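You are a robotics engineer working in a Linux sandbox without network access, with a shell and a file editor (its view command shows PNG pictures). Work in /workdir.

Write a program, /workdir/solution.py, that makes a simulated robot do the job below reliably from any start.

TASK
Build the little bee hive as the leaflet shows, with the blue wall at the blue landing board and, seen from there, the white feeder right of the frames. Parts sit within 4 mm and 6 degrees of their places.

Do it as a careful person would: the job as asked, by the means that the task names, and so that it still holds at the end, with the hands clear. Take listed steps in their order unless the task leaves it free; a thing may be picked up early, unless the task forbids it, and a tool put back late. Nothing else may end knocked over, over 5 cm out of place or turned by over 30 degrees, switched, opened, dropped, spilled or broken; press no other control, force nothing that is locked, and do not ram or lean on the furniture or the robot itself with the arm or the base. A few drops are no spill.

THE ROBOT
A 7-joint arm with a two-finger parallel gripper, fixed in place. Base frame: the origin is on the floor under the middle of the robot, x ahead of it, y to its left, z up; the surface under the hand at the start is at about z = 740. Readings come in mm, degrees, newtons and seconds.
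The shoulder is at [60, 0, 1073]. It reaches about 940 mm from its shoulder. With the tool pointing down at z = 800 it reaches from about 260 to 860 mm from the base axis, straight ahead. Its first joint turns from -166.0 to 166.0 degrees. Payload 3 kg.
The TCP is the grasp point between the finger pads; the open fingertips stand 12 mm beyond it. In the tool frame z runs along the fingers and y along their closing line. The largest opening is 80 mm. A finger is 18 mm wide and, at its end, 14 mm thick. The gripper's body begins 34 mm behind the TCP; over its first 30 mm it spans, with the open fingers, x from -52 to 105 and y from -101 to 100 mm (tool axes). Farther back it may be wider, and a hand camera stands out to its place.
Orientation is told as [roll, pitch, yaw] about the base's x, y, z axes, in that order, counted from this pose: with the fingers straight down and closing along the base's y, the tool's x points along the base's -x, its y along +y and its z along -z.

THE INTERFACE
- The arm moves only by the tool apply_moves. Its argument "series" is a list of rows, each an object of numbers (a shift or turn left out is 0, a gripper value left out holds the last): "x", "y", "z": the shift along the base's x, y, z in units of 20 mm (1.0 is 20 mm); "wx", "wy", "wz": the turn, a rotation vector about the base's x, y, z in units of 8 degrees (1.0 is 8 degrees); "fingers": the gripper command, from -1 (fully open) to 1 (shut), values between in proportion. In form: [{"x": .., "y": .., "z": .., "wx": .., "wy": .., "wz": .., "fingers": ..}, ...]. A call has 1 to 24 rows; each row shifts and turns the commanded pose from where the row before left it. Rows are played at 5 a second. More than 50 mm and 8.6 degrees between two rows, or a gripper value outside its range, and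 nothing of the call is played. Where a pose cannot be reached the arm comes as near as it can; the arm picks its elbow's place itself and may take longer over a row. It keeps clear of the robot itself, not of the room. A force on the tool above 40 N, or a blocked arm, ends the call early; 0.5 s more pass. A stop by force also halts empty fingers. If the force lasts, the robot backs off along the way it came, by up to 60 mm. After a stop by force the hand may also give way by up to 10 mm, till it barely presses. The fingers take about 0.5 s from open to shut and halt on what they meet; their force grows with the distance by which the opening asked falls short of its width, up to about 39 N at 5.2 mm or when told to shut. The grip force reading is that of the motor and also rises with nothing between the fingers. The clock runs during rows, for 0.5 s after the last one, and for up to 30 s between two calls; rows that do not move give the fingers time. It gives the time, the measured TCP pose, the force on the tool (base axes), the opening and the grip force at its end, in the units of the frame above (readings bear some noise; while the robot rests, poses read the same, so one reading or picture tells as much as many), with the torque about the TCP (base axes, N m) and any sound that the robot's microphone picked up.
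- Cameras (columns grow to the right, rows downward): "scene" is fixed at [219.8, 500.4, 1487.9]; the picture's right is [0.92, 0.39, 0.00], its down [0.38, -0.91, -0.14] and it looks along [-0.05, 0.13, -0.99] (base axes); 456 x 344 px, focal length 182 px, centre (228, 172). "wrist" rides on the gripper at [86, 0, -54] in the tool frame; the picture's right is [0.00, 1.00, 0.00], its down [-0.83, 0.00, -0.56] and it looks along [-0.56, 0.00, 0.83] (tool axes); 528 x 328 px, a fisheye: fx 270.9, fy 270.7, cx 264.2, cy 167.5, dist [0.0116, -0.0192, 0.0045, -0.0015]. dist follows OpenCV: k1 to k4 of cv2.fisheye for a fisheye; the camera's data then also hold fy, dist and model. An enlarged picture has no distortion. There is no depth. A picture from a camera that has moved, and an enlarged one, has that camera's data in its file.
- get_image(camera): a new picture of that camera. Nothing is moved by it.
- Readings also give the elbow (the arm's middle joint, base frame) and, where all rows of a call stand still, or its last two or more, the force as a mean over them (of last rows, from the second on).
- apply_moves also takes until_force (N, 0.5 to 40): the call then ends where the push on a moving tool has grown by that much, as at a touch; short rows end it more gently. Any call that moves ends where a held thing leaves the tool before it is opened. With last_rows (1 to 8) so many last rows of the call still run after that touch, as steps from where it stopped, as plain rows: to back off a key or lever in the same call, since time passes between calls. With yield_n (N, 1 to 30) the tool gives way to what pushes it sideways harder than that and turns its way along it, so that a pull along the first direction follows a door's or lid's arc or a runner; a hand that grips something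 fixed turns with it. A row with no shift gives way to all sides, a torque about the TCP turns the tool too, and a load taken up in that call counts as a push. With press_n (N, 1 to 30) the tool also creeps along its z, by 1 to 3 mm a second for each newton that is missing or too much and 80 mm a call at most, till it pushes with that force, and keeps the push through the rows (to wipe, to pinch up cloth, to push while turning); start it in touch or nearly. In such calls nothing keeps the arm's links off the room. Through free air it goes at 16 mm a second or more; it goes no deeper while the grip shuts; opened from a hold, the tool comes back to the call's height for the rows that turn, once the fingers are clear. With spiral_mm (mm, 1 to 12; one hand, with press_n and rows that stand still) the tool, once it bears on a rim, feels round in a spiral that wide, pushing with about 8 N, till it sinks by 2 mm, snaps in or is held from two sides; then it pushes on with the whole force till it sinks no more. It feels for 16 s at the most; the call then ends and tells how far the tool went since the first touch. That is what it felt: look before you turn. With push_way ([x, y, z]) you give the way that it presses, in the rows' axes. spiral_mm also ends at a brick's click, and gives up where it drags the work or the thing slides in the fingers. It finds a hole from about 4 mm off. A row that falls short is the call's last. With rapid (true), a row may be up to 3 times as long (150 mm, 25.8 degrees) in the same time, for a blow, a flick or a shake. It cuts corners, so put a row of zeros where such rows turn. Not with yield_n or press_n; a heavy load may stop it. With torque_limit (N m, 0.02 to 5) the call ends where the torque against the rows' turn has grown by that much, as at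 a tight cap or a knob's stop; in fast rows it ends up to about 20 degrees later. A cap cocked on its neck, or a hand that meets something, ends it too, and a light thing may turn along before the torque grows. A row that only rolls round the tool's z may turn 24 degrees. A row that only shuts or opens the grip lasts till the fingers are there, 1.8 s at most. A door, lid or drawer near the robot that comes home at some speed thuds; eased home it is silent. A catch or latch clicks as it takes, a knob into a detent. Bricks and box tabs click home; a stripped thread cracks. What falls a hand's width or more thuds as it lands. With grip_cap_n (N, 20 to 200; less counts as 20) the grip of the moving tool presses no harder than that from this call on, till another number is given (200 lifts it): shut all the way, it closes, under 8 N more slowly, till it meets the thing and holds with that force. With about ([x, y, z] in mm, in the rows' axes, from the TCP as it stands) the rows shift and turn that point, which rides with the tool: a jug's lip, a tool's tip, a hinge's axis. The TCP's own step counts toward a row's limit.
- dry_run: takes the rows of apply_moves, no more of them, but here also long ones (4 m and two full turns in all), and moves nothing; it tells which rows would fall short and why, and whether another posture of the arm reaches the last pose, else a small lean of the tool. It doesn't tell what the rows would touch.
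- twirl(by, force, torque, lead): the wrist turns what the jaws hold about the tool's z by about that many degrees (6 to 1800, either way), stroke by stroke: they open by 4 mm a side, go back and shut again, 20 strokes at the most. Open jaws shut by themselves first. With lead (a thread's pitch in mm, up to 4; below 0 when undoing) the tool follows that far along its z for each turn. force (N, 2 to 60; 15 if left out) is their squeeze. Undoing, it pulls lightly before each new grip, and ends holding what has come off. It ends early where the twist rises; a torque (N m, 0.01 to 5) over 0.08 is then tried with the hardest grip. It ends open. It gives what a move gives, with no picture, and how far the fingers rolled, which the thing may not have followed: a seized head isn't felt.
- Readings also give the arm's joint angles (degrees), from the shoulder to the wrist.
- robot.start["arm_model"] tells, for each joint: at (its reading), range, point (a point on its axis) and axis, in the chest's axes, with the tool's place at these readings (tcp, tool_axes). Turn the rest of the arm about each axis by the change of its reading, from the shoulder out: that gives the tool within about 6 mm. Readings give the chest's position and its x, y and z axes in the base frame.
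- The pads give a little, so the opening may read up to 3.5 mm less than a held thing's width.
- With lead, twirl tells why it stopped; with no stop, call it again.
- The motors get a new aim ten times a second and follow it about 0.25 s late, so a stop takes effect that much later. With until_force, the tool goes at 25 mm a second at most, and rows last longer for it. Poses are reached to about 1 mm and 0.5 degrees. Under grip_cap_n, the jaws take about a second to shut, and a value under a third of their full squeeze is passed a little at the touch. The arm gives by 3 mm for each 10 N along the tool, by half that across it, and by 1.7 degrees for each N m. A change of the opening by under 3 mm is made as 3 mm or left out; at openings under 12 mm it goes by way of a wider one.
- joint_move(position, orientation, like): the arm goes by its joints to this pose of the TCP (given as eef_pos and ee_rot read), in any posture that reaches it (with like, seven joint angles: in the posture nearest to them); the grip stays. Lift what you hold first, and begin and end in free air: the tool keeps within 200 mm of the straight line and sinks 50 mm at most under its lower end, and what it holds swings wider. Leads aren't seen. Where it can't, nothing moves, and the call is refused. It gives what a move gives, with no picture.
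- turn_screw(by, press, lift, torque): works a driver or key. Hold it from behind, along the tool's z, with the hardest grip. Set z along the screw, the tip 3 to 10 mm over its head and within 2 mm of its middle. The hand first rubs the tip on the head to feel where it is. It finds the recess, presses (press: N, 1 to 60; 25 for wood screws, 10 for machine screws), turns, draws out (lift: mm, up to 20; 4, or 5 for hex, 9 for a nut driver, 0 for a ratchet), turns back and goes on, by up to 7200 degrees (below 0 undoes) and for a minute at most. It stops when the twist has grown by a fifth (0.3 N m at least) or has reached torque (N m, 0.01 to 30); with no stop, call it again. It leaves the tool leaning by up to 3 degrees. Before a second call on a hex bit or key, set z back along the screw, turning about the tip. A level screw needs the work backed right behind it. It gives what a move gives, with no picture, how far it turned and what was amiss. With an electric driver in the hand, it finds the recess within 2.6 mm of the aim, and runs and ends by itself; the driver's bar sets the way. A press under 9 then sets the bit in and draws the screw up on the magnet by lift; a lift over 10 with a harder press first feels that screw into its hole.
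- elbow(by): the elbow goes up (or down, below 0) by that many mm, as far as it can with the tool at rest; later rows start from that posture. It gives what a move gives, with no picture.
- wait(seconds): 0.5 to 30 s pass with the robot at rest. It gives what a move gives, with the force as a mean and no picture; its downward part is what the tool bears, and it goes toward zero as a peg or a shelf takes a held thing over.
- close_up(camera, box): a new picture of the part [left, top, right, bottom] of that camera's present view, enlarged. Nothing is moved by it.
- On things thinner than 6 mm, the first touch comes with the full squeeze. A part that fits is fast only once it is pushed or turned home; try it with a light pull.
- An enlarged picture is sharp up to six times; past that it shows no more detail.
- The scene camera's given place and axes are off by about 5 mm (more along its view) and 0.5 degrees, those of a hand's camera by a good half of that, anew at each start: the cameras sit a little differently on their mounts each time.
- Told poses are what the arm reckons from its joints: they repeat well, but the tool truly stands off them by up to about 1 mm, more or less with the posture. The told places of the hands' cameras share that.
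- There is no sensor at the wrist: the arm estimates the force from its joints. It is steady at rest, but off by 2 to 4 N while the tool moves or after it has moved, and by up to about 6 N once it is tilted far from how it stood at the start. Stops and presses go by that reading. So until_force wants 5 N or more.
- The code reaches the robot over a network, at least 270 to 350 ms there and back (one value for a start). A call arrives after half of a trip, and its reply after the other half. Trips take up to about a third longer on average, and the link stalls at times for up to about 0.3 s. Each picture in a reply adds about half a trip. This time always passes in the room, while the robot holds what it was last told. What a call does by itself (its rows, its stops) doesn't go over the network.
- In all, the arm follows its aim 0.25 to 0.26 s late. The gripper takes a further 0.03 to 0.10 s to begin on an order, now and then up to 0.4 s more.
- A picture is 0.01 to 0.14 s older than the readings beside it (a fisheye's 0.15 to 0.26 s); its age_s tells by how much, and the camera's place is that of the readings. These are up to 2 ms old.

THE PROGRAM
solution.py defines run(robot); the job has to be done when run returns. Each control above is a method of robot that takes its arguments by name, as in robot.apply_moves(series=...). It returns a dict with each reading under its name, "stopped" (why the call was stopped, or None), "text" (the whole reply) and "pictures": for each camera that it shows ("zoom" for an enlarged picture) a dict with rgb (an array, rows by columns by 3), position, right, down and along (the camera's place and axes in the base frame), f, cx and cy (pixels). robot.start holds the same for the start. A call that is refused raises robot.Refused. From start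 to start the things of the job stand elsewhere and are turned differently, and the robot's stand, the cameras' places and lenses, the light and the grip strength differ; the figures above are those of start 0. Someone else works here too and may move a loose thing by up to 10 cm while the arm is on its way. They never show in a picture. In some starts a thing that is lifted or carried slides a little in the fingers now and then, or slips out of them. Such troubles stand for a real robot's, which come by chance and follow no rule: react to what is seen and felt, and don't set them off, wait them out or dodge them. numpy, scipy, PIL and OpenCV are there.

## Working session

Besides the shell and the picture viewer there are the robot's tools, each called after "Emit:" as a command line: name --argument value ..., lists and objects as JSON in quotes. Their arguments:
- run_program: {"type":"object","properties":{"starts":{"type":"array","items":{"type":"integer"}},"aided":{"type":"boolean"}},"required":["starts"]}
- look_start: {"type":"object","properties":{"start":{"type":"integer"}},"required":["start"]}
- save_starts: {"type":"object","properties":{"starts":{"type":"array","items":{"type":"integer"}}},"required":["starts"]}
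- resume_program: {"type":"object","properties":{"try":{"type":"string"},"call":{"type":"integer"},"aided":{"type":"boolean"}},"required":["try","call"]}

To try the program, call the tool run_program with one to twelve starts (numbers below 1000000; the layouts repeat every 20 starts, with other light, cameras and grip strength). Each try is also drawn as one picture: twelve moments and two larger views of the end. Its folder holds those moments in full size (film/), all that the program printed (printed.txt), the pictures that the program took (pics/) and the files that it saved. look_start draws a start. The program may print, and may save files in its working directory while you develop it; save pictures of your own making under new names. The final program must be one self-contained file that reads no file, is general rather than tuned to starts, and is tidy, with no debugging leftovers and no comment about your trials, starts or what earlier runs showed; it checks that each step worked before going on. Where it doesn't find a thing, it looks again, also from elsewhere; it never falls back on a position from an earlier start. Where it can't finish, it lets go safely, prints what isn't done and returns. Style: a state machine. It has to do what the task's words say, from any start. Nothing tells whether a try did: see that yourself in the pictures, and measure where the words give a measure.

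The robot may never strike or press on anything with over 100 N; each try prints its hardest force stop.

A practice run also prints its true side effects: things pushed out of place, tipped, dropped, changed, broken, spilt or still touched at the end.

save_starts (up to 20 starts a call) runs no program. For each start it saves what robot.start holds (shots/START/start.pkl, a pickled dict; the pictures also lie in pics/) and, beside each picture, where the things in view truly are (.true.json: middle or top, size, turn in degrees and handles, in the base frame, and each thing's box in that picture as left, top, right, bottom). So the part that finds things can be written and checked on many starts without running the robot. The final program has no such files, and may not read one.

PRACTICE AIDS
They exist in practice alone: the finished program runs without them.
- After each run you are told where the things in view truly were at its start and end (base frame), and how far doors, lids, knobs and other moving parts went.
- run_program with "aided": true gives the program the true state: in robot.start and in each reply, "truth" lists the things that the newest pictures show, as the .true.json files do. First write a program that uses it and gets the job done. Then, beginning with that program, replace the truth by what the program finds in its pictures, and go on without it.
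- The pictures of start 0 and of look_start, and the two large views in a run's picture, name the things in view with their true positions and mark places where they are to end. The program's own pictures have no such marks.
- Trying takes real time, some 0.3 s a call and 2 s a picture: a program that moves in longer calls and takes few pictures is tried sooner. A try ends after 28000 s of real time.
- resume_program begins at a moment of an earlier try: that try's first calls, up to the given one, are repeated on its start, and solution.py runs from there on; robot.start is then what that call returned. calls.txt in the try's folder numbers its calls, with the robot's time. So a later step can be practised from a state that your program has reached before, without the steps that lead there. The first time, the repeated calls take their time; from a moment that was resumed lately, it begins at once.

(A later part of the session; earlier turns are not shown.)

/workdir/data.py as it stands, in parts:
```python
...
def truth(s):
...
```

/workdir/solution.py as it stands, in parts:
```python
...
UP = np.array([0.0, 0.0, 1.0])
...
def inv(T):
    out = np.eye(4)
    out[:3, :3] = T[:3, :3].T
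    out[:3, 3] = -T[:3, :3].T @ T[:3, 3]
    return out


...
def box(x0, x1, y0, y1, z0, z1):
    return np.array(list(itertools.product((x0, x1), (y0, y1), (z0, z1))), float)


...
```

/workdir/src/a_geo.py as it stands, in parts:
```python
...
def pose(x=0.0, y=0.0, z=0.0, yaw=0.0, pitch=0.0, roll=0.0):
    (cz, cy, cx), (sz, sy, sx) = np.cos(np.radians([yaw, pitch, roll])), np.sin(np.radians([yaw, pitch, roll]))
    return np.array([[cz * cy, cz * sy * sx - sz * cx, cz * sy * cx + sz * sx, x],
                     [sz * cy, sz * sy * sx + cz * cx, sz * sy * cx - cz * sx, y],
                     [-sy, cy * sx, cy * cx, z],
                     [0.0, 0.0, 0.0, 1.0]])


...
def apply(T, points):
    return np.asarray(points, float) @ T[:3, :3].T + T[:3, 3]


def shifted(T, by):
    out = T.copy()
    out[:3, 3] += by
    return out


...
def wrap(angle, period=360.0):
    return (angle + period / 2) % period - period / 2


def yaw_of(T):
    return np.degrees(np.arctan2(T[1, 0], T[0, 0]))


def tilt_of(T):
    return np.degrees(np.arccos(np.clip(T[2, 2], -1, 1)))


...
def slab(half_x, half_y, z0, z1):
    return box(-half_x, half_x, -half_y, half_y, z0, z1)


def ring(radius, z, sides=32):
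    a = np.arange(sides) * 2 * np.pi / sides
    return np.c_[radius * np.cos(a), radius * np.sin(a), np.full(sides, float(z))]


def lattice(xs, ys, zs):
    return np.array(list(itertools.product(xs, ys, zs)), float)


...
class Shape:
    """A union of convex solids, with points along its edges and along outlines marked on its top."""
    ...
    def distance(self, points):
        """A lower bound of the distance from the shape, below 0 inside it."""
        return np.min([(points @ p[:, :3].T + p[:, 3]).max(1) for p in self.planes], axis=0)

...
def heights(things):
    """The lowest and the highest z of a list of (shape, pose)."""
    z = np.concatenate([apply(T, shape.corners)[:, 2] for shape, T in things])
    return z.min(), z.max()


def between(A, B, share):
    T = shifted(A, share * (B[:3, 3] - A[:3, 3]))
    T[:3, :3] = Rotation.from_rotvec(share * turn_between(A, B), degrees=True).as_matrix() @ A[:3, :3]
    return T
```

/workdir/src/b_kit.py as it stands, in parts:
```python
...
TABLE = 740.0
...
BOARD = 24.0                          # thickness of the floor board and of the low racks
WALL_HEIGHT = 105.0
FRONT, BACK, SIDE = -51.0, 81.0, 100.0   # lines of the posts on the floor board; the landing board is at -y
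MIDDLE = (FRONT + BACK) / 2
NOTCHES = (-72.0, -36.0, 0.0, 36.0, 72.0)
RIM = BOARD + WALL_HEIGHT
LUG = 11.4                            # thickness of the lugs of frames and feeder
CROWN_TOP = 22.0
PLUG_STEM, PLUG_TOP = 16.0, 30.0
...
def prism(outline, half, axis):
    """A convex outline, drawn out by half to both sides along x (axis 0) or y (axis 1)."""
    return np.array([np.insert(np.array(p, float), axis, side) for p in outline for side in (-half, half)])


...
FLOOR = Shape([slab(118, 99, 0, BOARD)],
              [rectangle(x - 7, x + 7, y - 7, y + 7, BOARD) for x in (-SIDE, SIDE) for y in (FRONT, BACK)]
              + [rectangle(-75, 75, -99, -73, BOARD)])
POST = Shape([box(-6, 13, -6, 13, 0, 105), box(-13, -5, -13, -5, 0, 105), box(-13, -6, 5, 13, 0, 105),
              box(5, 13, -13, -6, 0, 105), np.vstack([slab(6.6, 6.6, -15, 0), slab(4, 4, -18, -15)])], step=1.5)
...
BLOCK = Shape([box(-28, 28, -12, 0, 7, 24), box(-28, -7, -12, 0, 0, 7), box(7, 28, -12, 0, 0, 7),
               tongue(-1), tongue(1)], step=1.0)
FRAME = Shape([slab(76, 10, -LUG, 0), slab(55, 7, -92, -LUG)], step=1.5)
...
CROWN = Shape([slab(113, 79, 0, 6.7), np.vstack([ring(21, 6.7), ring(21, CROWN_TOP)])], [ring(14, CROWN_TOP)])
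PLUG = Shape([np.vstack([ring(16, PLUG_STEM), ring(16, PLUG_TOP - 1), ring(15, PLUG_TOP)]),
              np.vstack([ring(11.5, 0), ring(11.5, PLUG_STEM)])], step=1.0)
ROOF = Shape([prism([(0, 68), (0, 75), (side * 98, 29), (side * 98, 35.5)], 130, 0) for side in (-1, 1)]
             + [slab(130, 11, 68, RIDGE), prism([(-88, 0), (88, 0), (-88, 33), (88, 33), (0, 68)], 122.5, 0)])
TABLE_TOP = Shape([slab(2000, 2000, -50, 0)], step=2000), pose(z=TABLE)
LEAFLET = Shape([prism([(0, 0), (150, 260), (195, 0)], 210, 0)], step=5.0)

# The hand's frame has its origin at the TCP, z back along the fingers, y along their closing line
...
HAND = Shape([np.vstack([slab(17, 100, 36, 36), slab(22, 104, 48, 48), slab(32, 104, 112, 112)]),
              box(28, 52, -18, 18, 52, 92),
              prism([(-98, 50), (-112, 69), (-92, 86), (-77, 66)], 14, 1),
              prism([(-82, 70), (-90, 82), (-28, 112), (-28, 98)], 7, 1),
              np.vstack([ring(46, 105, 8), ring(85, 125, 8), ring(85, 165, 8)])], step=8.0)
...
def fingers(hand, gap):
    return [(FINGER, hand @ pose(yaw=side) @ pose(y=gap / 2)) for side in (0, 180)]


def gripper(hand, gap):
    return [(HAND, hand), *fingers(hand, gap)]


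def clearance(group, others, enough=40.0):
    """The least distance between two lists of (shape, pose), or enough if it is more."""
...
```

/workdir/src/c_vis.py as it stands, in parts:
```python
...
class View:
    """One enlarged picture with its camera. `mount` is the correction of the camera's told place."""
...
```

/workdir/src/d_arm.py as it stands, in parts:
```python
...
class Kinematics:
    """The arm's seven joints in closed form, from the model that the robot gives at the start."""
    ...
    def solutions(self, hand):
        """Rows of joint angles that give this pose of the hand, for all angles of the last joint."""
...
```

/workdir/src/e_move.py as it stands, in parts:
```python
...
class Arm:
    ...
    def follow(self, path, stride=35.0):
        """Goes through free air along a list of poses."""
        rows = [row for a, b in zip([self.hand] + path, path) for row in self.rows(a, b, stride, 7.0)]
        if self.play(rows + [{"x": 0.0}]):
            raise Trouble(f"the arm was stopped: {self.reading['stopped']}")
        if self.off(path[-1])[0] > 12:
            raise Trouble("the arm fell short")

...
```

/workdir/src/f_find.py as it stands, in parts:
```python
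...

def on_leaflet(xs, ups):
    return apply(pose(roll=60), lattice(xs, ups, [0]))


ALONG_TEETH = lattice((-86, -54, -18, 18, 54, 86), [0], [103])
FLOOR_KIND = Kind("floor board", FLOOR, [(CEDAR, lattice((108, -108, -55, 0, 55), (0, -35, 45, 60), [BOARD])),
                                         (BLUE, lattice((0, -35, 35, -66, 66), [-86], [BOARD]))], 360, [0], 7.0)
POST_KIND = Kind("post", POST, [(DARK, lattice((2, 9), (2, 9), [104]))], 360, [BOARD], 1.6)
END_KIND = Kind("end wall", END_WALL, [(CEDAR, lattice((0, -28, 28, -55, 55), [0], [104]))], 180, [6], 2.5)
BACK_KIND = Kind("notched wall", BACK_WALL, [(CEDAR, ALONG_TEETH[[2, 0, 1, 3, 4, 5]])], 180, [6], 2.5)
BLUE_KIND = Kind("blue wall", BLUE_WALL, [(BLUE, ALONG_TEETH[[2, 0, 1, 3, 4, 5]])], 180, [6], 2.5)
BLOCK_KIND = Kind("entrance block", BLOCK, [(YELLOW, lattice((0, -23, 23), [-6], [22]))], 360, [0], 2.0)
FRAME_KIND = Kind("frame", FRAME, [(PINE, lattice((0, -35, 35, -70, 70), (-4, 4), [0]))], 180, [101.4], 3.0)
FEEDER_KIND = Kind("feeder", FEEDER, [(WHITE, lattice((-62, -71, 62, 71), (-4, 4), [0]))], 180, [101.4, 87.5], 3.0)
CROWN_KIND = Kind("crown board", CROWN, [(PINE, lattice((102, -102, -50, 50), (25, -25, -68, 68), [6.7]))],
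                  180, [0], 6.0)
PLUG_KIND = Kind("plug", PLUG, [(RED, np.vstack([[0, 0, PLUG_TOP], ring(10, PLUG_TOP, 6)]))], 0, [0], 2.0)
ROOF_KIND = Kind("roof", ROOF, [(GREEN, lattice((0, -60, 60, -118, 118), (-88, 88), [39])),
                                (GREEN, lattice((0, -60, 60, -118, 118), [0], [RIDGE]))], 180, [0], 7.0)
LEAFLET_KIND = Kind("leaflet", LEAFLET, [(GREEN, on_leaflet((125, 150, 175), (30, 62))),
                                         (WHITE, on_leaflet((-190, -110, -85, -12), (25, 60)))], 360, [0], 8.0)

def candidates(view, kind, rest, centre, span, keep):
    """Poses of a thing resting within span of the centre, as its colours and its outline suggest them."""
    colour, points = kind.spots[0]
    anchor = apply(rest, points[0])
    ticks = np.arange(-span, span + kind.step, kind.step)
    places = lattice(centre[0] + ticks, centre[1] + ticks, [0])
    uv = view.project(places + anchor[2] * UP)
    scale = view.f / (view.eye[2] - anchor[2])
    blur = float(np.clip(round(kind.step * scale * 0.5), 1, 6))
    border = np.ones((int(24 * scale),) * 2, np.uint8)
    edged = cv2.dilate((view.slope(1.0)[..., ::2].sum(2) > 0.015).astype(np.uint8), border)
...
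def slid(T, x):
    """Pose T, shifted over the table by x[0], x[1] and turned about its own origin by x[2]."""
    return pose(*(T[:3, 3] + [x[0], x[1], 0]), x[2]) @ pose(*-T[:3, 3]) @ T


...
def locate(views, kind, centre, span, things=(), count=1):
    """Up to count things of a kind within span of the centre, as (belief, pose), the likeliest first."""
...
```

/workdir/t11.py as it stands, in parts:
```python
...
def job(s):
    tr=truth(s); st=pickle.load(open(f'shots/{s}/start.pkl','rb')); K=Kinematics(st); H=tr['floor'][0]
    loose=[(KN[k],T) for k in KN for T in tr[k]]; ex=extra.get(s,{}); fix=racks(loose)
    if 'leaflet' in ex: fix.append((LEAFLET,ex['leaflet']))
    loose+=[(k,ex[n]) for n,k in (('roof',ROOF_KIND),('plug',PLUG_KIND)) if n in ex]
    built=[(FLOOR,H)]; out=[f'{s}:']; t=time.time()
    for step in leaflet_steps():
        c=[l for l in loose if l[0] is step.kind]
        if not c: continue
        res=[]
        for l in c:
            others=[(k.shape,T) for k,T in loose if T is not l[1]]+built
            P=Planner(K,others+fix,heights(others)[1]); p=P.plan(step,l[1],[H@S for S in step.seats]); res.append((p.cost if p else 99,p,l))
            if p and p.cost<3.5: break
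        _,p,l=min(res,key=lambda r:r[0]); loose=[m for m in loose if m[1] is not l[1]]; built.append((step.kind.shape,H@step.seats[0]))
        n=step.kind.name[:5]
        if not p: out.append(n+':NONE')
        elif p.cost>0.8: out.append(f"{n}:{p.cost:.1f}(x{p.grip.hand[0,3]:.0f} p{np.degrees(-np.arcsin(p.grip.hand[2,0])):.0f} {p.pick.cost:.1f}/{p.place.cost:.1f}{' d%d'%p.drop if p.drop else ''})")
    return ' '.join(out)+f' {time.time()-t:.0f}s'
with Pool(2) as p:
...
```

```bash
cd /workdir && export OMP_NUM_THREADS=1 && cat > src/g_plan.py <<'E'


# ---------------------------------------------------------------- the leaflet's steps, and ways to do them

# A grip is the hand's pose in the part's frame. A step's seats are poses on the floor board, and the part goes
# in along `way` by `depth`. Handles are grips that only serve to slide a part over the table.
Grip = namedtuple("Grip", "cost hand width")
Step = namedtuple("Step", "kind grips seats depth way handles", defaults=[-UP, ()])
Route = namedtuple("Route", "cost path joints")
Plan = namedtuple("Plan", "cost grip opening pick seat drop place")


def grips(shape, width, places, yaws, pitches):
    """Grips at (cost, x, y, z) places in which the hand's body is clear of the part, the best first."""
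    every = [Grip(cost + abs(pitch) / 25, pose(x, y, z, yaw, pitch), width)
             for (cost, x, y, z), yaw, pitch in itertools.product(places, yaws, pitches)]
    return sorted((g for g in every if clearance([(HAND, g.hand)], [(shape, np.eye(4))], 5) > 3), key=lambda g: g.cost)


def both_ways(x, y, z, yaw):
    return [pose(x, y, z, yaw), pose(x, y, z, yaw + 180)]


def leaflet_steps():
    leans, halves, quarters = (0, 15, -15, 28, -28), (0, 180), (0, 90, 180, 270)

    def wall(kind, z, seats):
        places = [(abs(x) / 25 + up / 8, x, 0, z + up) for x in (0, -30, 30) for up in (0, 5)]
        return Step(kind, grips(kind.shape, 9, places, halves, (0, 15, -15, 30, 40, 50)), seats, WALL_HEIGHT)

    def hanging(kind, width, x):
        places = [(0, 0, 0, -6), (1, 0, 0, 3.5)]
        return Step(kind, grips(kind.shape, width, places, halves, leans), both_ways(x, MIDDLE, RIM - 0.6, 90), 92)

    def ridge(xs, pitches):
        return grips(ROOF, 22, [(abs(x) / 20, x, 0, 85.5) for x in xs], halves, pitches)

    post = grips(POST, 26, [(0, 0, 0, 92)], quarters, leans)
    corners = [(-SIDE, BACK, 90), (SIDE, BACK, 0), (SIDE, FRONT, 270), (-SIDE, FRONT, 180)]
    block = [(0, 0, -16.5, 18)]
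    return [
        *(Step(POST_KIND, post, [pose(x, y, BOARD, yaw)], 18) for x, y, yaw in corners),
        wall(BACK_KIND, 86, both_ways(0, BACK, BOARD, 0)),
        *(wall(END_KIND, 94, both_ways(x, MIDDLE, BOARD, 90)) for x in (-SIDE, SIDE)),
        wall(BLUE_KIND, 86, both_ways(0, FRONT, BOARD, 0)),
        Step(BLOCK_KIND, grips(BLOCK, 56, block, [-90], (30, 38, 46)) + grips(BLOCK, 56, block, [90], [-39]),
             [pose(0, FRONT - 4.5, BOARD)], 11, np.array([0.0, 1.0, 0.0]),
             grips(BLOCK, 56, [(0, 0, -4, 17)], (90, -90), leans) + grips(BLOCK, 12, [(1, 0, -6, 26)], halves, leans)),
        *(hanging(FRAME_KIND, 20, x) for x in NOTCHES[:4]),
        hanging(FEEDER_KIND, 26, NOTCHES[4]),
        Step(CROWN_KIND, grips(CROWN, 42, [(0, 0, 0, 21.5)], range(0, 360, 30), (0, -10, -20)),
             both_ways(0, MIDDLE, RIM, 0), 0),
        Step(PLUG_KIND, grips(PLUG, 32, [(0, 0, 0, 30)], range(0, 360, 15), leans),
             [pose(0, MIDDLE, RIM + CROWN_TOP - PLUG_STEM, yaw) for yaw in quarters], PLUG_STEM,
             handles=grips(PLUG, 32, [(0, 0, 0, 27)], range(0, 360, 15), (40, 52, -40))),
        Step(ROOF_KIND, ridge((0, -15, 15), (0, 10, -10, 20, -20, 30, -30)), both_ways(0, MIDDLE, ROOF_SEAT, 0), 25,
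             handles=ridge((-70, 70, -115, 115), (0, 20, -20, 35, -35, 50, -50))),
    ]


ROOF_SEAT = RIM - 12


def racks(found):
    """The racks, as (shape, pose), from the (kind, pose) of the parts that stand in them."""
    def racked(*kinds):
        return [T for kind, T in found if kind in kinds and abs(T[2, 3] - kind.rests[0][2, 3]) < 3 and tilt_of(T) < 5]

    out = []
    for poses, half_x, half_y in ((racked(POST_KIND), 21, 21), (racked(END_KIND, BACK_KIND, BLUE_KIND), 47, 26)):
        if poses:
            corners = np.vstack([apply(T, slab(half_x, half_y, 0, 1)) for T in poses])[:, :2]
            corners = np.vstack([np.insert(corners, 2, z, axis=1) for z in (TABLE, TABLE + BOARD)])
            out.append((Shape([corners], step=8.0), np.eye(4)))
    hanging = racked(FRAME_KIND, FEEDER_KIND)
    if hanging:
        across = [apply(inv(hanging[0]), T[:3, 3])[1] for T in hanging]
        spares = range(1 + (len(hanging) < 5))
        boards = [end + side * (26.5 + 47 * spare) for end, side in ((min(across), -1), (max(across), 1))
                  for spare in spares]
        solids = [box(-68, 68, y - 5.5, y + 5.5, -101, -LUG) for y in boards]
        solids += [box(57 * side, 68 * side, min(boards), max(boards), -25, -LUG) for side in (-1, 1)]
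        out.append((Shape(solids, step=5.0), hanging[0]))
    return out


class Planner:
    """Chooses grips and straight ways among the things on the table."""

    def __init__(self, kinematics, things, skyline):
        self.kinematics, self.things, self.skyline = kinematics, [TABLE_TOP, *things], skyline

    def room(self, hand, gap, load=()):
        return clearance(outfit(hand, gap, load), self.things, 12.0)

    def fits(self, hand, gap, margin):
        """Whether the fingers have this margin at a pose, and the hand's body a wider one."""
        return (clearance(fingers(hand, gap), self.things, 5.0) >= margin
                and clearance([(HAND, hand)], self.things, 10.0) >= 6)

    def opening(self, hand, width, spares=(18, 10), margin=1.5):
        """The widest opening around a part of this width for which there is room, or None."""
        return next((width + spare for spare in spares if self.fits(hand, width + spare, margin)), None)

    def route(self, start, gap, load=()):
        """A way from the poses in start straight up, and on to where the hand and its load can travel."""
        hand = start[-1]
        rise = self.skyline - heights(outfit(hand, gap, load))[0]
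        outward = (hand[:3, 3] - self.kinematics.shoulder) * [1, 1, 0]
        radius = np.linalg.norm(outward)
        top = shifted(hand, (np.clip(radius, 370, 660) / radius - 1) * outward + max(rise + 60, 90) * UP)
        for lift in (max(rise + 15, 60), 90, 45):
            clear = shifted(hand, lift * UP)
            cost, joints = self.kinematics.follow([*start, between(hand, clear, 0.33), between(hand, clear, 0.67),
                                                   clear, between(clear, top, 0.5), top])
            if cost < 7 and all(self.room(between(clear, top, k), gap, load) >= 10 for k in np.linspace(0, 1, 6)):
                return Route(cost, [*start, clear, top], joints[-1])
        return None

    def place(self, step, grip, held, seat):
        """How far above its seat a held part has to be let go, and the route there."""
        hand = seat @ inv(held)
        drop = next((h for h in np.arange(0, 22 if step.kind in (FRAME_KIND, FEEDER_KIND) else 1)
                     if self.fits(shifted(hand, h * UP), grip.width, 0.8)), None)
        if drop is None:
            return None, None
        start = [shifted(hand, drop * UP)]
        if step.way[2] == 0:
            start.append(shifted(hand, -50 * seat[:3, :3] @ step.way + 12 * UP))
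        return drop, self.route(start, grip.width, [(step.kind.shape, held)])

    def plan(self, step, T, seats, banned=()):
        """The easiest way to take the part at pose T and bring it to one of the seats, or None."""
        best = None
        for grip in step.grips:
            if best and best.cost <= grip.cost + 0.15:
                break
            hand, held = T @ grip.hand, inv(grip.hand)
            opening = not any(grip is g for g in banned) and self.opening(hand, grip.width)
            pick = opening and self.route([hand], opening, [(step.kind.shape, held)])
            for seat in seats if pick else ():
                drop, place = self.place(step, grip, held, seat)
                if place:
                    cost = grip.cost + pick.cost + place.cost + drop / 4 + (opening < grip.width + 18)
                    if not best or cost < best.cost:
                        best = Plan(cost, grip, opening, pick, seat, drop, place)
        return best

    def slide(self, step, T, seats, ground, banned=()):
        """A plan to slide the part at pose T over the ground to where it is easy to take, or None."""
        shape, easy = step.kind.shape, step._replace(grips=step.grips[:8])
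        handles = [(grip, self.opening(T @ grip.hand, grip.width)) for grip in step.handles
                   if not any(grip is g for g in banned) and len(self.kinematics.solutions(T @ grip.hand))]
        shifts = np.vstack([[0, 0, 0], *(ring(radius, 0, 12) for radius in (45, 90, 135, 180))])
        moves = [(x, y, turn) for x, y, _ in shifts for turn in (range(-150, 151, 30) if step.kind.period else [0])
                 if not (x or y) or ground.distance(T[None, :3, 3] + [x, y, 0])[0] < -shape.radius / 3]
        for move in sorted(moves, key=lambda m: np.hypot(*m[:2]) + abs(m[2]) * shape.radius / 50):
            way = [slid(T, k * np.array(move)) for k in np.linspace(0, 1, 8)]
            if (any(clearance([(shape, U)], self.things[1:], 10.0) < min(k + 1, 8) for k, U in enumerate(way[1:]))
                    or not any(self.fits(way[-1] @ g.hand, g.width + 22, 2.5) for g in easy.grips)):
                continue
            then = self.plan(easy, way[-1], seats)
            for grip, opening in handles if then and then.pick.cost < 2.5 else ():
                hands = [U @ grip.hand for U in way]
                if opening and all(self.fits(hand, opening, 1.5) for hand in hands):
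                    pick, place = self.route(hands[::-1], opening), self.route(hands, opening)
                    if pick and place:
                        return Plan(pick.cost, grip, opening, pick._replace(path=pick.path[-3:]), way[-1], 0, place)
        return None
E
python - <<'E'
import re
p='/workdir/src/b_kit.py'; s=open(p).read()
s=s.replace('''def gripper(hand, gap):
    return [(HAND, hand), *fingers(hand, gap)]
''','''def outfit(hand, gap, load=()):
    """The hand, its fingers and its load, which is a list of (shape, pose in the hand)."""
    return [(HAND, hand), *fingers(hand, gap), *((shape, hand @ T) for shape, T in load)]
''')
open(p,'w').write(s)
p='/workdir/t11.py'; s=open(p).read()
s=s.replace("if not p: out.append(n+':NONE')","""if not p:
            t1=time.time(); q=P.slide(step,l[1],[H@S for S in step.seats],ground)
            out.append(n+(':NONE' if not q else f':SLIDE({(q.seat[:2,3]-l[1][:2,3]).round()} {wrap(yaw_of(q.seat)-yaw_of(l[1])):.0f} {q.cost:.1f} {time.time()-t1:.0f}s)'))""")
s=s.replace("built=[(FLOOR,H)];","built=[(FLOOR,H)]; pts=np.vstack([apply(T,k.shape.corners) for k,T in loose]+[apply(H,FLOOR.corners)])[:,:2]; ground=Shape([np.vstack([np.insert(pts,2,z,axis=1) for z in (0,2000)])],step=500);")
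s=s.replace("if 'leaflet' in ex:","if s in (1,3,4,5,7,8,10,17): ex.pop('leaflet',0)\n    if 'leaflet' in ex:")
open(p,'w').write(s)
E
timeout 570 python t11.py
```

```text
0: post:1.1(x0 p15 0.0/0.4) entra:2.4(x0 p30 0.1/0.1) frame:4.5(x0 p0 0.0/1.0 d10) frame:1.0(x0 p0 0.0/0.0) frame:1.0(x0 p0 0.0/0.0) feede:3.5(x0 p0 0.0/0.0 d10) 13s
1: notch:2.0(x0 p15 1.4/0.0) end w:4.2(x30 p40 0.8/0.0) end w:6.2(x30 p40 2.8/0.0) entra:4.7(x0 p30 1.7/1.8) frame:3.7(x0 p0 0.0/0.2 d10) frame:1.8(x0 p0 0.2/0.6) frame:1.7(x0 p-15 0.0/0.1) feede:5.3(x0 p0 1.5/0.4 d10) plug:3.4(x0 p0 3.4/0.0) 27s
2: post:0.8(x0 p-15 0.1/0.2) entra:3.5(x0 p30 1.2/1.1) frame:3.5(x0 p0 0.0/0.0 d10) frame:1.0(x0 p0 0.0/0.0) feede:3.5(x0 p0 0.0/0.0 d10) roof:NONE 24s
3: notch:1.4(x0 p15 0.8/0.0) end w:2.5(x0 p30 1.3/0.0) end w:4.3(x30 p40 0.9/0.0) blue :0.9(x0 p15 0.1/0.1) entra:SLIDE([0. 0.] -90 3.4 1s) frame:3.6(x0 p0 0.0/0.1 d10) frame:1.3(x0 p0 0.1/0.2) frame:1.7(x0 p15 0.0/0.0) feede:4.5(x0 p0 0.9/0.0 d10) roof:1.1(x0 p20 0.2/0.0) 26s
4: notch:1.1(x0 p0 1.1/0.0) end w:2.7(x0 p30 1.5/0.0) end w:1.5(x0 p30 0.3/0.0) entra:SLIDE([0. 0.] 90 2.5 1s) frame:4.0(x0 p0 0.0/0.5 d10) frame:1.1(x0 p0 0.1/0.0) frame:1.6(x0 p15 0.0/0.0) feede:3.8(x0 p0 0.3/0.0 d10) roof:2.3(x15 p30 0.3/0.0) 20s
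5: end w:1.3(x0 p15 0.7/0.0) blue :0.8(x0 p15 0.1/0.1) entra:4.5(x0 p30 1.7/1.6) frame:4.0(x0 p0 0.0/0.5 d10) frame:1.0(x0 p0 0.0/0.0) feede:3.5(x0 p0 0.0/0.0 d10) 14s
6: entra:3.6(x0 p30 0.7/1.7) frame:3.5(x0 p0 0.0/0.0 d10) frame:2.0(x0 p0 0.0/0.0) frame:NONE feede:3.5(x0 p0 0.0/0.0 d10) roof:1.0(x0 p-20 0.1/0.1) 9s
7: entra:4.0(x0 p30 1.0/1.9) frame:3.5(x0 p0 0.0/0.0 d10) frame:1.0(x0 p0 0.0/0.0) frame:1.0(x0 p0 0.0/0.0) feede:3.5(x0 p0 0.0/0.0 d10) roof:1.1(x0 p-20 0.2/0.0) 11s
8: notch:1.4(x0 p15 0.8/0.0) end w:2.5(x0 p30 1.2/0.0) end w:4.3(x30 p40 0.9/0.0) entra:4.3(x0 p46 1.2/1.3) frame:3.6(x0 p0 0.0/0.1 d10) frame:1.2(x0 p0 0.1/0.1) frame:1.7(x0 p15 0.0/0.0) feede:4.5(x0 p0 1.0/0.0 d10) plug:0.9(x0 p0 0.0/0.9) roof:0.9(x0 p20 0.1/0.0) 24s
9: notch:1.5(x0 p15 0.8/0.1) end w:2.5(x0 p30 1.3/0.0) end w:4.3(x30 p40 0.9/0.0) entra:SLIDE([ 68. 117.] 0 2.4 3s) frame:3.5(x0 p0 0.0/0.0 d10) frame:1.6(x0 p0 0.1/0.5) frame:1.8(x0 p-15 0.0/0.1) feede:4.9(x0 p0 1.0/0.4 d10) plug:1.6(x0 p0 0.1/1.5) 30s
10: end w:1.3(x0 p15 0.7/0.0) entra:2.9(x0 p38 0.0/1.3) frame:4.3(x0 p0 0.0/0.8 d10) frame:1.0(x0 p0 0.0/0.0) feede:3.5(x0 p0 0.0/0.0 d10) 12s
11: entra:SLIDE([0. 0.] 60 0.0 0s) frame:3.5(x0 p0 0.0/0.0 d10) frame:1.0(x0 p0 0.0/0.0) frame:1.0(x0 p0 0.0/0.0) feede:3.5(x0 p0 0.0/0.0 d10) roof:NONE 31s
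12: entra:3.2(x0 p30 1.2/0.8) frame:3.5(x0 p0 0.0/0.0 d10) frame:1.0(x0 p0 0.0/0.0) feede:3.5(x0 p0 0.0/0.0 d10) roof:NONE 25s
13: end w:1.4(x0 p30 0.2/0.0) end w:1.0(x0 p15 0.4/0.0) entra:SLIDE([0. 0.] -60 0.1 1s) frame:3.6(x0 p0 0.1/0.0 d10) frame:1.0(x0 p0 0.0/0.0) feede:3.5(x0 p0 0.0/0.0 d10) roof:SLIDE([-135.    0.] 0 0.2 2s) 18s
14: blue :0.8(x0 p15 0.2/0.0) entra:2.8(x0 p30 0.3/1.3) frame:3.5(x0 p0 0.0/0.0 d10) frame:1.0(x0 p0 0.0/0.0) frame:1.0(x0 p0 0.0/0.0) feede:3.5(x0 p0 0.0/0.0 d10) plug:SLIDE([ 0. 45.] 0 1.0 1s) roof:SLIDE([-78. -45.] 0 0.3 1s) 16s
15: notch:1.1(x0 p15 0.5/0.0) end w:2.7(x0 p30 1.5/0.0) end w:1.5(x0 p30 0.3/0.0) entra:SLIDE([0. 0.] -90 2.9 1s) frame:4.3(x0 p0 0.0/0.7 d10) frame:1.1(x0 p0 0.1/0.0) frame:1.9(x0 p0 0.9/0.0) feede:3.5(x0 p0 0.0/0.0 d10) roof:SLIDE([-135.    0.] 0 0.2 1s) 19s
16: entra:SLIDE([0. 0.] -30 0.2 1s) frame:3.5(x0 p0 0.0/0.0 d10) frame:1.0(x0 p0 0.0/0.0) feede:3.5(x0 p0 0.0/0.0 d10) roof:NONE 31s
17: blue :0.8(x0 p15 0.1/0.2) entra:SLIDE([0. 0.] -30 0.0 1s) frame:3.5(x0 p0 0.0/0.0 d10) feede:3.5(x0 p0 0.0/0.0 d10) roof:NONE 49s
18: entra:2.5(x0 p30 0.2/1.1) frame:3.5(x0 p0 0.0/0.0 d10) frame:1.0(x0 p0 0.0/0.0) feede:3.5(x0 p0 0.0/0.0 d10) 12s
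19: end w:1.3(x0 p0 1.2/0.1) entra:SLIDE([0. 0.] 60 0.5 1s) frame:3.6(x0 p0 0.0/0.1 d10) frame:1.9(x0 p0 0.0/0.9) frame:1.0(x0 p0 0.0/0.0) feede:3.5(x0 p0 0.0/0.0 d10) 15s
```

```bash
cd /workdir && export OMP_NUM_THREADS=1 && cat > t15.py <<'E'
from data import *
KN=dict(post=POST_KIND,end=END_KIND,back=BACK_KIND,blue=BLUE_KIND,frame=FRAME_KIND,feeder=FEEDER_KIND,block=BLOCK_KIND,crown=CROWN_KIND)
extra=pickle.load(open('extra.pkl','rb')); steps=leaflet_steps()
for s in (2,11,12,16):
    tr=truth(s); st=pickle.load(open(f'shots/{s}/start.pkl','rb')); K=Kinematics(st); H=tr['floor'][0]; R=extra[s]['roof']
    loose=[(KN[k],T) for k in KN for T in tr[k]]; fix=racks(loose)
    built=[(FLOOR,H)]+[(t.kind.shape,H@t.seats[0]) for t in steps[:-1]]
    L=[(LEAFLET,extra[s]['leaflet'])]
    print(s,'roof',R[:2,3].round(),'leaf',L[0][1][:2,3].round(),round(yaw_of(L[0][1])),'roofclear',round(clearance([(ROOF,R)],built),1),round(clearance([(ROOF,R)],fix),1),round(clearance([(ROOF,R)],L),1))
    for g in steps[-1].handles:
        h=R@g.hand; c=K.follow([h,shifted(h,45*UP)])[0]
        if c<7: print('   ',g.hand[0,3],round(yaw_of(g.hand)),round(np.degrees(-np.arcsin(g.hand[2,0]))),round(c,1),round(clearance([(HAND,h)],built),1),round(clearance([(HAND,h)],L),1))
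E
python t15.py
```

```text
2 roof [625. 702.] leaf [238. 816.] 0 roofclear 3.9 33.4 40.0
    -70.0 0 -35 3.0 0.4 40.0
    -70.0 180 35 3.0 0.4 40.0
    -70.0 0 -50 0.2 -7.6 40.0
    -70.0 180 50 0.2 -7.6 40.0
    -115.0 0 -20 0.2 -6.6 40.0
    -115.0 180 20 0.3 -6.6 40.0
    -115.0 0 -35 0.1 -8.3 40.0
    -115.0 180 35 0.1 -8.3 40.0
    -115.0 0 -50 0.2 -11.0 40.0
    -115.0 180 50 0.2 -11.0 40.0
11 roof [954.  87.] leaf [833. 400.] -46 roofclear 40.0 40.0 21.4
    70.0 0 50 6.3 3.6 40.0
    70.0 180 -50 6.2 3.6 40.0
    115.0 0 35 0.1 5.2 40.0
    115.0 180 -35 0.1 5.2 40.0
    115.0 0 50 0.2 -17.1 40.0
    115.0 180 -50 0.2 -17.1 40.0
12 roof [611. 702.] leaf [422. 862.] 1 roofclear 32.5 40.0 40.0
    -70.0 0 -35 0.1 -8.4 40.0
    -70.0 180 35 0.1 4.0 40.0
    -70.0 0 -50 0.2 -24.5 40.0
    -70.0 180 50 0.2 -24.5 40.0
    -115.0 0 -20 0.0 -9.7 40.0
    -115.0 180 20 0.0 -8.6 40.0
    -115.0 0 -35 0.1 -9.1 40.0
    -115.0 180 35 0.1 -12.0 40.0
    -115.0 0 -50 0.3 -26.4 40.0
    -115.0 180 50 0.3 -26.4 40.0
16 roof [643. 665.] leaf [274. 776.] -1 roofclear 29.5 40.0 35.5
    70.0 0 35 0.1 13.6 40.0
    70.0 180 -35 0.1 13.6 40.0
    70.0 0 50 0.2 -10.3 40.0
    70.0 180 -50 0.2 -10.3 40.0
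    115.0 0 20 0.0 5.1 40.0
    115.0 180 -20 0.0 5.1 40.0
    115.0 0 35 0.1 -12.6 40.0
    115.0 180 -35 0.1 -12.6 40.0
    115.0 0 50 0.2 -26.0 34.8
    115.0 180 -50 0.3 -26.0 34.8
```

```bash
cd /workdir && export OMP_NUM_THREADS=1 && cat > t15.py <<'E'
from data import *
KN=dict(post=POST_KIND,end=END_KIND,back=BACK_KIND,blue=BLUE_KIND,frame=FRAME_KIND,feeder=FEEDER_KIND,block=BLOCK_KIND,crown=CROWN_KIND)
extra=pickle.load(open('extra.pkl','rb')); steps=leaflet_steps()
for s in (2,11,12,16):
    tr=truth(s); st=pickle.load(open(f'shots/{s}/start.pkl','rb')); K=Kinematics(st); H=tr['floor'][0]; R=extra[s]['roof']
    if s==2: R=shifted(R,[13,0,0])
    loose=[(KN[k],T) for k in KN for T in tr[k]]; fix=racks(loose)
    built=[(FLOOR,H)]+[(t.kind.shape,H@t.seats[0]) for t in steps[:-1]]
    L=[(LEAFLET,extra[s]['leaflet'])]
    print(s)
    for x,r,p in itertools.product((-120,-90,-60,-30,0,30,60,90,120),(-20,20),(0,10,-10,20,-20,30,-30,40,-40)):
        o=[]
        for y in (0,180):
            h=R@pose(x,-4*np.sign(r),89.5,roll=r)@pose(pitch=p)@pose(yaw=y); c=K.follow([h,shifted(h,45*UP)])[0]
            cl=clearance([(HAND,h)],built)
            if c<5 and cl>6: o.append((y,round(c,1),round(cl)))
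        if o: print('   ',x,r,p,[tuple(map(float,a)) for a in o])
h=pose(0,-4,89.5,roll=20)
for g in (22,24,26,28,36,44): print(g,[round(clearance([f],[(ROOF,np.eye(4))]),1) for f in fingers(h,g)],[round(heights([f])[0],1) for f in fingers(h,g)])
E
python t15.py
```

```text
2
    -120 20 10 [(0.0, 0.4, 17.0), (180.0, 0.4, 17.0)]
    -90 20 0 [(0.0, 0.1, 31.0), (180.0, 0.1, 31.0)]
    -90 20 -10 [(0.0, 0.0, 15.0), (180.0, 0.0, 15.0)]
    -60 20 -10 [(0.0, 0.4, 36.0), (180.0, 0.4, 36.0)]
    -60 20 -20 [(0.0, 0.0, 23.0), (180.0, 0.0, 23.0)]
    -60 20 -30 [(0.0, 0.0, 7.0), (180.0, 0.0, 7.0)]
    -30 20 -30 [(0.0, 0.1, 10.0), (180.0, 0.1, 10.0)]
    -30 20 -40 [(0.0, 0.1, 6.0), (180.0, 0.1, 6.0)]
11
    0 -20 40 [(0.0, 2.6, 29.0), (180.0, 2.6, 29.0)]
    30 -20 20 [(0.0, 0.1, 40.0), (180.0, 0.1, 40.0)]
    30 -20 30 [(0.0, 0.0, 33.0), (180.0, 0.0, 33.0)]
    30 -20 40 [(0.0, 0.1, 13.0), (180.0, 0.1, 13.0)]
    60 -20 10 [(0.0, 0.0, 40.0), (180.0, 0.0, 30.0)]
    60 -20 20 [(0.0, 0.0, 28.0), (180.0, 0.0, 28.0)]
    60 -20 30 [(0.0, 0.1, 11.0), (180.0, 0.1, 11.0)]
    90 -20 0 [(0.0, 0.0, 40.0), (180.0, 0.0, 27.0)]
    90 -20 10 [(0.0, 0.0, 37.0), (180.0, 0.0, 31.0)]
    90 -20 20 [(0.0, 0.0, 24.0), (180.0, 0.0, 24.0)]
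    90 -20 30 [(0.0, 0.1, 7.0), (180.0, 0.1, 7.0)]
    120 -20 0 [(0.0, 0.0, 24.0), (180.0, 0.0, 28.0)]
    120 -20 10 [(0.0, 0.0, 18.0), (180.0, 0.0, 18.0)]
    120 -20 -10 [(0.0, 0.0, 32.0), (180.0, 0.0, 26.0)]
12
    -120 20 10 [(0.0, 0.0, 12.0), (180.0, 0.0, 10.0)]
    -90 20 0 [(180.0, 0.0, 28.0)]
    -90 20 10 [(0.0, 1.4, 9.0), (180.0, 1.5, 33.0)]
    -90 20 -10 [(180.0, 0.0, 18.0)]
    -90 20 -20 [(180.0, 0.0, 8.0)]
    -60 20 0 [(0.0, 0.5, 10.0), (180.0, 0.5, 40.0)]
    -60 20 -10 [(180.0, 0.0, 40.0)]
    -60 20 -20 [(180.0, 0.0, 24.0)]
    -60 20 -30 [(180.0, 0.0, 7.0)]
    -30 20 -10 [(0.0, 1.1, 18.0), (180.0, 1.1, 40.0)]
    -30 20 -20 [(0.0, 0.0, 11.0), (180.0, 0.0, 33.0)]
    -30 20 -30 [(0.0, 0.0, 7.0), (180.0, 0.0, 14.0)]
    0 20 -30 [(0.0, 0.1, 32.0), (180.0, 0.1, 32.0)]
    0 20 -40 [(0.0, 0.1, 13.0), (180.0, 0.1, 13.0)]
16
    -30 -20 40 [(0.0, 4.3, 27.0), (180.0, 4.5, 27.0)]
    0 -20 20 [(0.0, 0.4, 40.0), (180.0, 0.4, 31.0)]
    0 -20 30 [(0.0, 0.0, 25.0), (180.0, 0.0, 25.0)]
    0 -20 40 [(0.0, 0.1, 16.0), (180.0, 0.1, 16.0)]
    30 -20 10 [(0.0, 0.0, 40.0), (180.0, 0.0, 18.0)]
    30 -20 20 [(0.0, 0.0, 30.0), (180.0, 0.0, 20.0)]
    30 -20 30 [(0.0, 0.0, 12.0), (180.0, 0.0, 12.0)]
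    60 -20 0 [(0.0, 0.0, 40.0), (180.0, 0.0, 14.0)]
    60 -20 10 [(0.0, 0.0, 38.0), (180.0, 0.0, 14.0)]
    60 -20 20 [(0.0, 0.0, 24.0), (180.0, 0.0, 17.0)]
    60 -20 30 [(0.0, 0.1, 7.0), (180.0, 0.1, 7.0)]
    90 -20 0 [(0.0, 0.0, 24.0), (180.0, 0.0, 14.0)]
    90 -20 10 [(0.0, 0.0, 13.0), (180.0, 0.0, 15.0)]
    90 -20 -10 [(0.0, 0.0, 30.0), (180.0, 0.0, 14.0)]
    90 -20 20 [(0.0, 0.0, 7.0), (180.0, 0.0, 7.0)]
    120 -20 0 [(0.0, 0.0, 11.0), (180.0, 0.0, 14.0)]
    120 -20 -10 [(0.0, 0.0, 11.0), (180.0, 0.0, 15.0)]
    120 -20 -20 [(0.0, 0.2, 14.0), (180.0, 0.2, 18.0)]
22 [np.float64(-2.9), np.float64(-0.8)] [np.float64(82.0), np.float64(69.7)]
24 [np.float64(-1.9), np.float64(0.2)] [np.float64(82.3), np.float64(69.3)]
26 [np.float64(-0.9), np.float64(1.1)] [np.float64(82.7), np.float64(69.0)]
28 [np.float64(0.1), np.float64(2.1)] [np.float64(83.0), np.float64(68.6)]
36 [np.float64(3.6), np.float64(3.6)] [np.float64(84.4), np.float64(67.3)]
44 [np.float64(6.3), np.float64(3.7)] [np.float64(85.7), np.float64(65.9)]
```

```bash
cd /workdir && export OMP_NUM_THREADS=1 && python - <<'E'
p='/workdir/src/g_plan.py'; s=open(p).read()
s=s.replace('''    def ridge(xs, pitches):
        return grips(ROOF, 22, [(abs(x) / 20, x, 0, 85.5) for x in xs], halves, pitches)

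''','')
s=s.replace('''    block = [(0, 0, -16.5, 18)]
''','''    block = [(0, 0, -16.5, 18)]
    ridge = [(abs(x) / 20, x, 0, 85.5) for x in (0, -15, 15)]
    askew = [Grip(0, pose(x, -3 * side, 89.5, roll=20 * side) @ pose(yaw=yaw, pitch=pitch), 25) for pitch, x, side, yaw
             in itertools.product((0, 12, -12, 24, -24), (-50, 50, -85, 85, -115, 115), (-1, 1), halves)]
''')
s=s.replace('''        Step(ROOF_KIND, ridge((0, -15, 15), (0, 10, -10, 20, -20, 30, -30)), both_ways(0, MIDDLE, ROOF_SEAT, 0), 25,
             handles=ridge((-70, 70, -115, 115), (0, 20, -20, 35, -35, 50, -50))),
''','''        Step(ROOF_KIND, grips(ROOF, 22, ridge, halves, leans), both_ways(0, MIDDLE, ROOF_SEAT, 0), 25, handles=askew),
''')
open(p,'w').write(s)
E
cat > t16.py <<'E'
from data import *
KN=dict(post=POST_KIND,end=END_KIND,back=BACK_KIND,blue=BLUE_KIND,frame=FRAME_KIND,feeder=FEEDER_KIND,block=BLOCK_KIND,crown=CROWN_KIND)
extra=pickle.load(open('extra.pkl','rb')); steps=leaflet_steps()
s=6
tr=truth(s); st=pickle.load(open(f'shots/{s}/start.pkl','rb')); K=Kinematics(st); H=tr['floor'][0]
loose=[(KN[k],T) for k in KN for T in tr[k]]; fix=racks(loose)
built=[(FLOOR,H)]+[(t.kind.shape,H@t.seats[0]) for t in steps[:12]]
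L=[(LEAFLET,extra[s]['leaflet'])]; print(L[0][1][:2,3],yaw_of(L[0][1]))
T=min(tr['frame'],key=lambda T:T[0,3])
P=Planner(K,built+fix+L,869)
for g in steps[12].grips:
    h=T@g.hand; op=P.opening(h,20)
    print(g.hand[2,3],round(yaw_of(g.hand)),round(np.degrees(-np.arcsin(g.hand[2,0]))),op,round(clearance([(HAND,h)],L),1),[round(K.follow([shifted(h,z*UP)])[0],1) for z in (0,50,100,135,180)],P.route([h],38,[(FRAME,inv(g.hand))]) is not None,P.place(steps[12],g,inv(g.hand),H@steps[12].seats[0])[0])
E
python t16.py
```

```text
[681.49 639.09] -44.96155396992961
-6.0 0 0 None 40.0 [np.float64(1.4), np.float64(1.2), inf, inf, inf] False 0
-6.0 180 0 None 40.0 [np.float64(1.4), np.float64(1.1), inf, inf, inf] False 0
-6.0 0 15 None 40.0 [inf, inf, inf, inf, inf] False 0
-6.0 0 -15 None 40.0 [np.float64(0.0), np.float64(0.0), np.float64(0.0), np.float64(0.0), np.float64(0.0)] True 0
-6.0 180 15 None 40.0 [np.float64(0.0), np.float64(0.0), np.float64(0.0), np.float64(0.0), np.float64(0.0)] True 0
-6.0 180 -15 None 40.0 [inf, inf, inf, inf, inf] False 0
3.5 0 0 38 40.0 [np.float64(1.2), np.float64(1.4), inf, inf, inf] False 0
3.5 180 0 38 40.0 [np.float64(1.2), np.float64(1.3), inf, inf, inf] False 0
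-6.0 0 28 None 40.0 [inf, inf, inf, inf, inf] False 2
-6.0 0 -28 None 40.0 [np.float64(0.0), np.float64(0.0), np.float64(0.0), np.float64(0.0), np.float64(0.0)] True 2
-6.0 180 28 None 40.0 [np.float64(0.0), np.float64(0.0), np.float64(0.0), np.float64(0.0), np.float64(0.0)] True 2
-6.0 180 -28 None 40.0 [inf, inf, inf, inf, inf] False 2
3.5 0 15 None 40.0 [inf, inf, inf, inf, inf] False 0
3.5 0 -15 None 40.0 [np.float64(0.0), np.float64(0.0), np.float64(0.0), np.float64(0.0), np.float64(0.0)] True 0
3.5 180 15 None 40.0 [np.float64(0.0), np.float64(0.0), np.float64(0.0), np.float64(0.0), np.float64(0.0)] True 0
3.5 180 -15 None 40.0 [inf, inf, inf, inf, inf] False 0
3.5 0 28 None 40.0 [inf, inf, inf, inf, inf] False 0
3.5 0 -28 None 40.0 [np.float64(0.0), np.float64(0.0), np.float64(0.0), np.float64(0.0), np.float64(0.0)] True 0
3.5 180 28 None 40.0 [np.float64(0.0), np.float64(0.0), np.float64(0.0), np.float64(0.0), np.float64(0.0)] True 0
3.5 180 -28 None 40.0 [inf, inf, inf, inf, inf] False 0
```

```bash
cd /workdir && export OMP_NUM_THREADS=1 && python - <<'E'
p='/workdir/src/g_plan.py'; s=open(p).read()
s=s.replace("places = [(0, 0, 0, -6), (1, 0, 0, 3.5)]","places = [(0, 0, 0, -6), (1, 0, 0, 3), (1.5, 0, 0, 5)]")
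open(p,'w').write(s)
p='/workdir/src/b_kit.py'; s=open(p).read()
s=s.replace("LEAFLET = Shape([prism([(0, 0), (150, 260), (195, 0)], 210, 0)], step=5.0)\n","")
open(p,'w').write(s)
p='/workdir/src/f_find.py'; s=open(p).read()
s=s.replace('''def on_leaflet(xs, ups):
    return apply(pose(roll=60), lattice(xs, ups, [0]))


''','')
a=s.index('LEAFLET_KIND'); b=s.index('\n\ndef candidates')
s=s[:a]+'''KIT = {ROOF_KIND: 1, CROWN_KIND: 1, BLUE_KIND: 1, BACK_KIND: 1, END_KIND: 2, FEEDER_KIND: 1, FRAME_KIND: 4,
       POST_KIND: 4, BLOCK_KIND: 1, PLUG_KIND: 1}
'''+s[b:]
open(p,'w').write(s)
E
cat > t17.py <<'E'
from data import *
import time
for s in range(20):
    st=pickle.load(open(f'shots/{s}/start.pkl','rb')); tr=truth(s); t=time.time()
    v=View(st['pictures']['scene']); f=locate([v],FLOOR_KIND,[60,0],900)
    print(s,v.eye.round(),v.T[:3,2].round(2),round(v.f),[(round(b,2),(T[:2,3]-tr['floor'][0][:2,3]).round(),round(wrap(yaw_of(T)-yaw_of(tr['floor'][0])))) for b,T in f],round(time.time()-t,1))
E
python t17.py; grep -h -i -A3 "dry_run" runs/*/calls.txt | head; grep -h -i "short" runs/*/printed.txt | head -5
```

```text
0 [ 220.  500. 1488.] [-0.05  0.13 -0.99] 182 [(0.89, array([-3.,  0.]), 0)] 1.1
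1 [ 222. -649. 1328.] [ 0.41  0.36 -0.84] 153 [(0.84, array([ 6., -1.]), 0)] 2.4
2 [ 220.  502. 1488.] [-0.1   0.4  -0.91] 153 [(0.89, array([ 2., -1.]), 0)] 1.0
3 [ 220. -499. 1328.] [ 0.1   0.27 -0.96] 172 [(0.86, array([-6.,  4.]), 0)] 1.5
4 [ 221. -648. 1329.] [ 0.32  0.57 -0.76] 207 [(0.86, array([10.,  8.]), 0)] 2.7
5 [ 399.  500. 1328.] [-0.39  0.06 -0.92] 156 [(0.88, array([ 1., -0.]), 1)] 1.3
6 [  52.  501. 1489.] [ 0.63  0.21 -0.75] 195 [(0.82, array([-6.,  6.]), 0)] 1.1
7 [ 399. -648. 1489.] [-0.26  0.63 -0.73] 202 [(0.82, array([-7., 16.]), 0)] 1.3
8 [ 220. -648. 1328.] [ 0.04  0.46 -0.88] 174 [(0.87, array([-0., -2.]), -1)] 2.0
9 [ 399. -500. 1488.] [-0.34  0.17 -0.93] 158 [(0.88, array([-0.,  3.]), 0)] 1.8
10 [ 398. -498. 1489.] [-0.47  0.49 -0.73] 174 [(0.83, array([ 3., -0.]), 0)] 2.5
11 [ 399. -647. 1490.] [-0.36  0.8  -0.48] 153 [(0.81, array([-3., -1.]), 0)] 1.4
12 [ 400.  500. 1488.] [-0.11  0.1  -0.99] 179 [(0.88, array([-7., -8.]), -1)] 1.0
13 [ 220. -649. 1488.] [ 0.04  0.32 -0.95] 177 [(0.86, array([-15.,   1.]), 0)] 1.9
14 [ 220.  500. 1488.] [ 0.06  0.09 -0.99] 232 [(0.89, array([5., 5.]), 0)] 1.1
15 [ 221. -498. 1328.] [ 0.22  0.53 -0.82] 156 [(0.6, array([ 7., -9.]), 0)] 2.8
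16 [ 219.  500. 1328.] [-0.18 -0.07 -0.98] 153 [(0.89, array([-3., -6.]), 0)] 1.1
17 [ 220. -647. 1329.] [-0.03  0.82 -0.57] 185 [(0.73, array([-1.,  5.]), 0)] 1.6
18 [ 220.  500. 1488.] [ 0.03  0.02 -1.  ] 220 [(0.89, array([-3., -4.]), 0)] 0.8
19 [  51.  500. 1328.] [ 0.25 -0.12 -0.96] 153 [(0.68, array([-2.,  5.]), 1)] 1.1
8 5.8 s dry_run
9 6.1 s dry_run
10 7.1 s apply_moves
11 9.6 s apply_moves
12 11.4 s apply_moves
{'stopped': None, 'text': 'would fall short: row 1 (row 1: the arm is stretched; short by 323.0 mm and 0.0 degrees; no clear posture reaches the last pose from here)', 'would fall short': 'row 1 (row 1: the arm is stretched; short by 323.0 mm and 0.0 degrees; no clear posture reaches the last pose from here)', 'truth': [{'name': 'hive floor board', 'centre': [415.0, -302.0, 752.0], 'size': [236.0, 198.0, 24.0], 'yaw': -88.0, 'tilt': 0, 'foot_top_z': [740.0, 764.0]}, {'name': 'corner post', 'centre': [593.0, -210.0, 807.0], 'size': [26.0, 26.0, 123.0], 'yaw': -90.0, 'tilt': 0, 'foot_top_z': [746.0, 869.0]}, {'name': 'corner post', 'centre': [593.0, -270.0, 807.0], 'size': [26.0, 26.0, 123.0], 'yaw': 0.0, 'tilt': 0, 'foot_top_z': [746.0, 869.0]}, {'name': 'corner post', 'centre': [593.0, -330.0, 807.0], 'size': [26.0, 26.0, 123.0], 'yaw': -90.0, 'tilt': 0, 'foot_top_z': [746.0, 869.0]}, {'name': 'corner post', 'centre': [593.0, -390.0, 807.0], 'size': [26.0, 26.0, 123.0], 'yaw': 0.0, 'tilt': 0, 'foot_top_z': [746.0, 869.0]}, {'name': 'end wall', 'centre': [284.0, -20.0, 798.0], 'size': [119.0, 9.0, 105.0], 'yaw': -90.0, 'tilt': 0, 'foot_top_z': [746.0, 851.0]}, {'name': 'end wall', 'centre': [330.0, -20.0, 798.0], 'size': [119.0, 9.0, 105.0], 'yaw': -90.0, 'tilt': 0, 'foot_top_z': [746.0, 851.0]}, {'name': 'notched wall', 'centre': [376.0, -20.0, 798.0], 'size':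 [187.0, 9.0, 105.0], 'yaw': -90.0, 'tilt': 0, 'foot_top_z': [746.0, 851.0]}, {'name': 'entrance wall', 'centre': [422.0, -20.0, 798.0], 'size': [187.0, 9.0, 105.0], 'yaw': -90.0, 'tilt': 0, 'foot_top_z': [746.0, 851.0]}, {'name': 'comb frame', 'centre': [553.0, 84.0, 796.0], 'size': [20.0, 152.0, 92.0], 'yaw': -90.0, 'tilt': 0, 'foot_top_z': [750.0, 841.0]}, {'name': 'comb frame', 'centre': [553.0, 37.0, 796.0], 'size': [20.0, 152.0, 92.0], 'yaw': -90.0, 'tilt': 0, 'foot_top_z': [750.0, 841.0]}, {'name': 'comb frame', 'centre': [553.0, -10.0, 796.0], 'size': [20.0, 152.0, 92.0], 'yaw': -90.0, 'tilt': 0, 'foot_top_z': [750.0, 841.0]}, {'name': 'comb frame', 'centre': [553.0, -57.0, 796.0], 'size': [20.0, 152.0, 92.0], 'yaw': -90.0, 'tilt': 0, 'foot_top_z': [750.0, 841.0]}, {'name': 'syrup feeder', 'centre': [553.0, -104.0, 798.0], 'size': [26.0, 152.0, 88.0], 'yaw': -90.0, 'tilt': 0, 'foot_top_z': [754.0, 841.0]}, {'name': 'entrance block', 'centre': [268.0, -378.0, 752.0], 'size': [56.0, 23.0, 24.0], 'yaw': -131.0, 'tilt': 0, 'foot_top_z': [740.0, 764.0]}, {'name': 'crown board', 'centre': [368.0, -623.0, 751.0], 'size': [226.0, 158.0, 22.0], 'yaw': -87.0, 'tilt': 0, 'foot_top_z': [740.0, 762.0]}], 'pictures': {}}
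out of reach, approached as far as the arm can: row 3 (row 3: joint 5, 7 at its end (1 is at the shoulder); short by 12.0 mm and 1.0 degrees)
```

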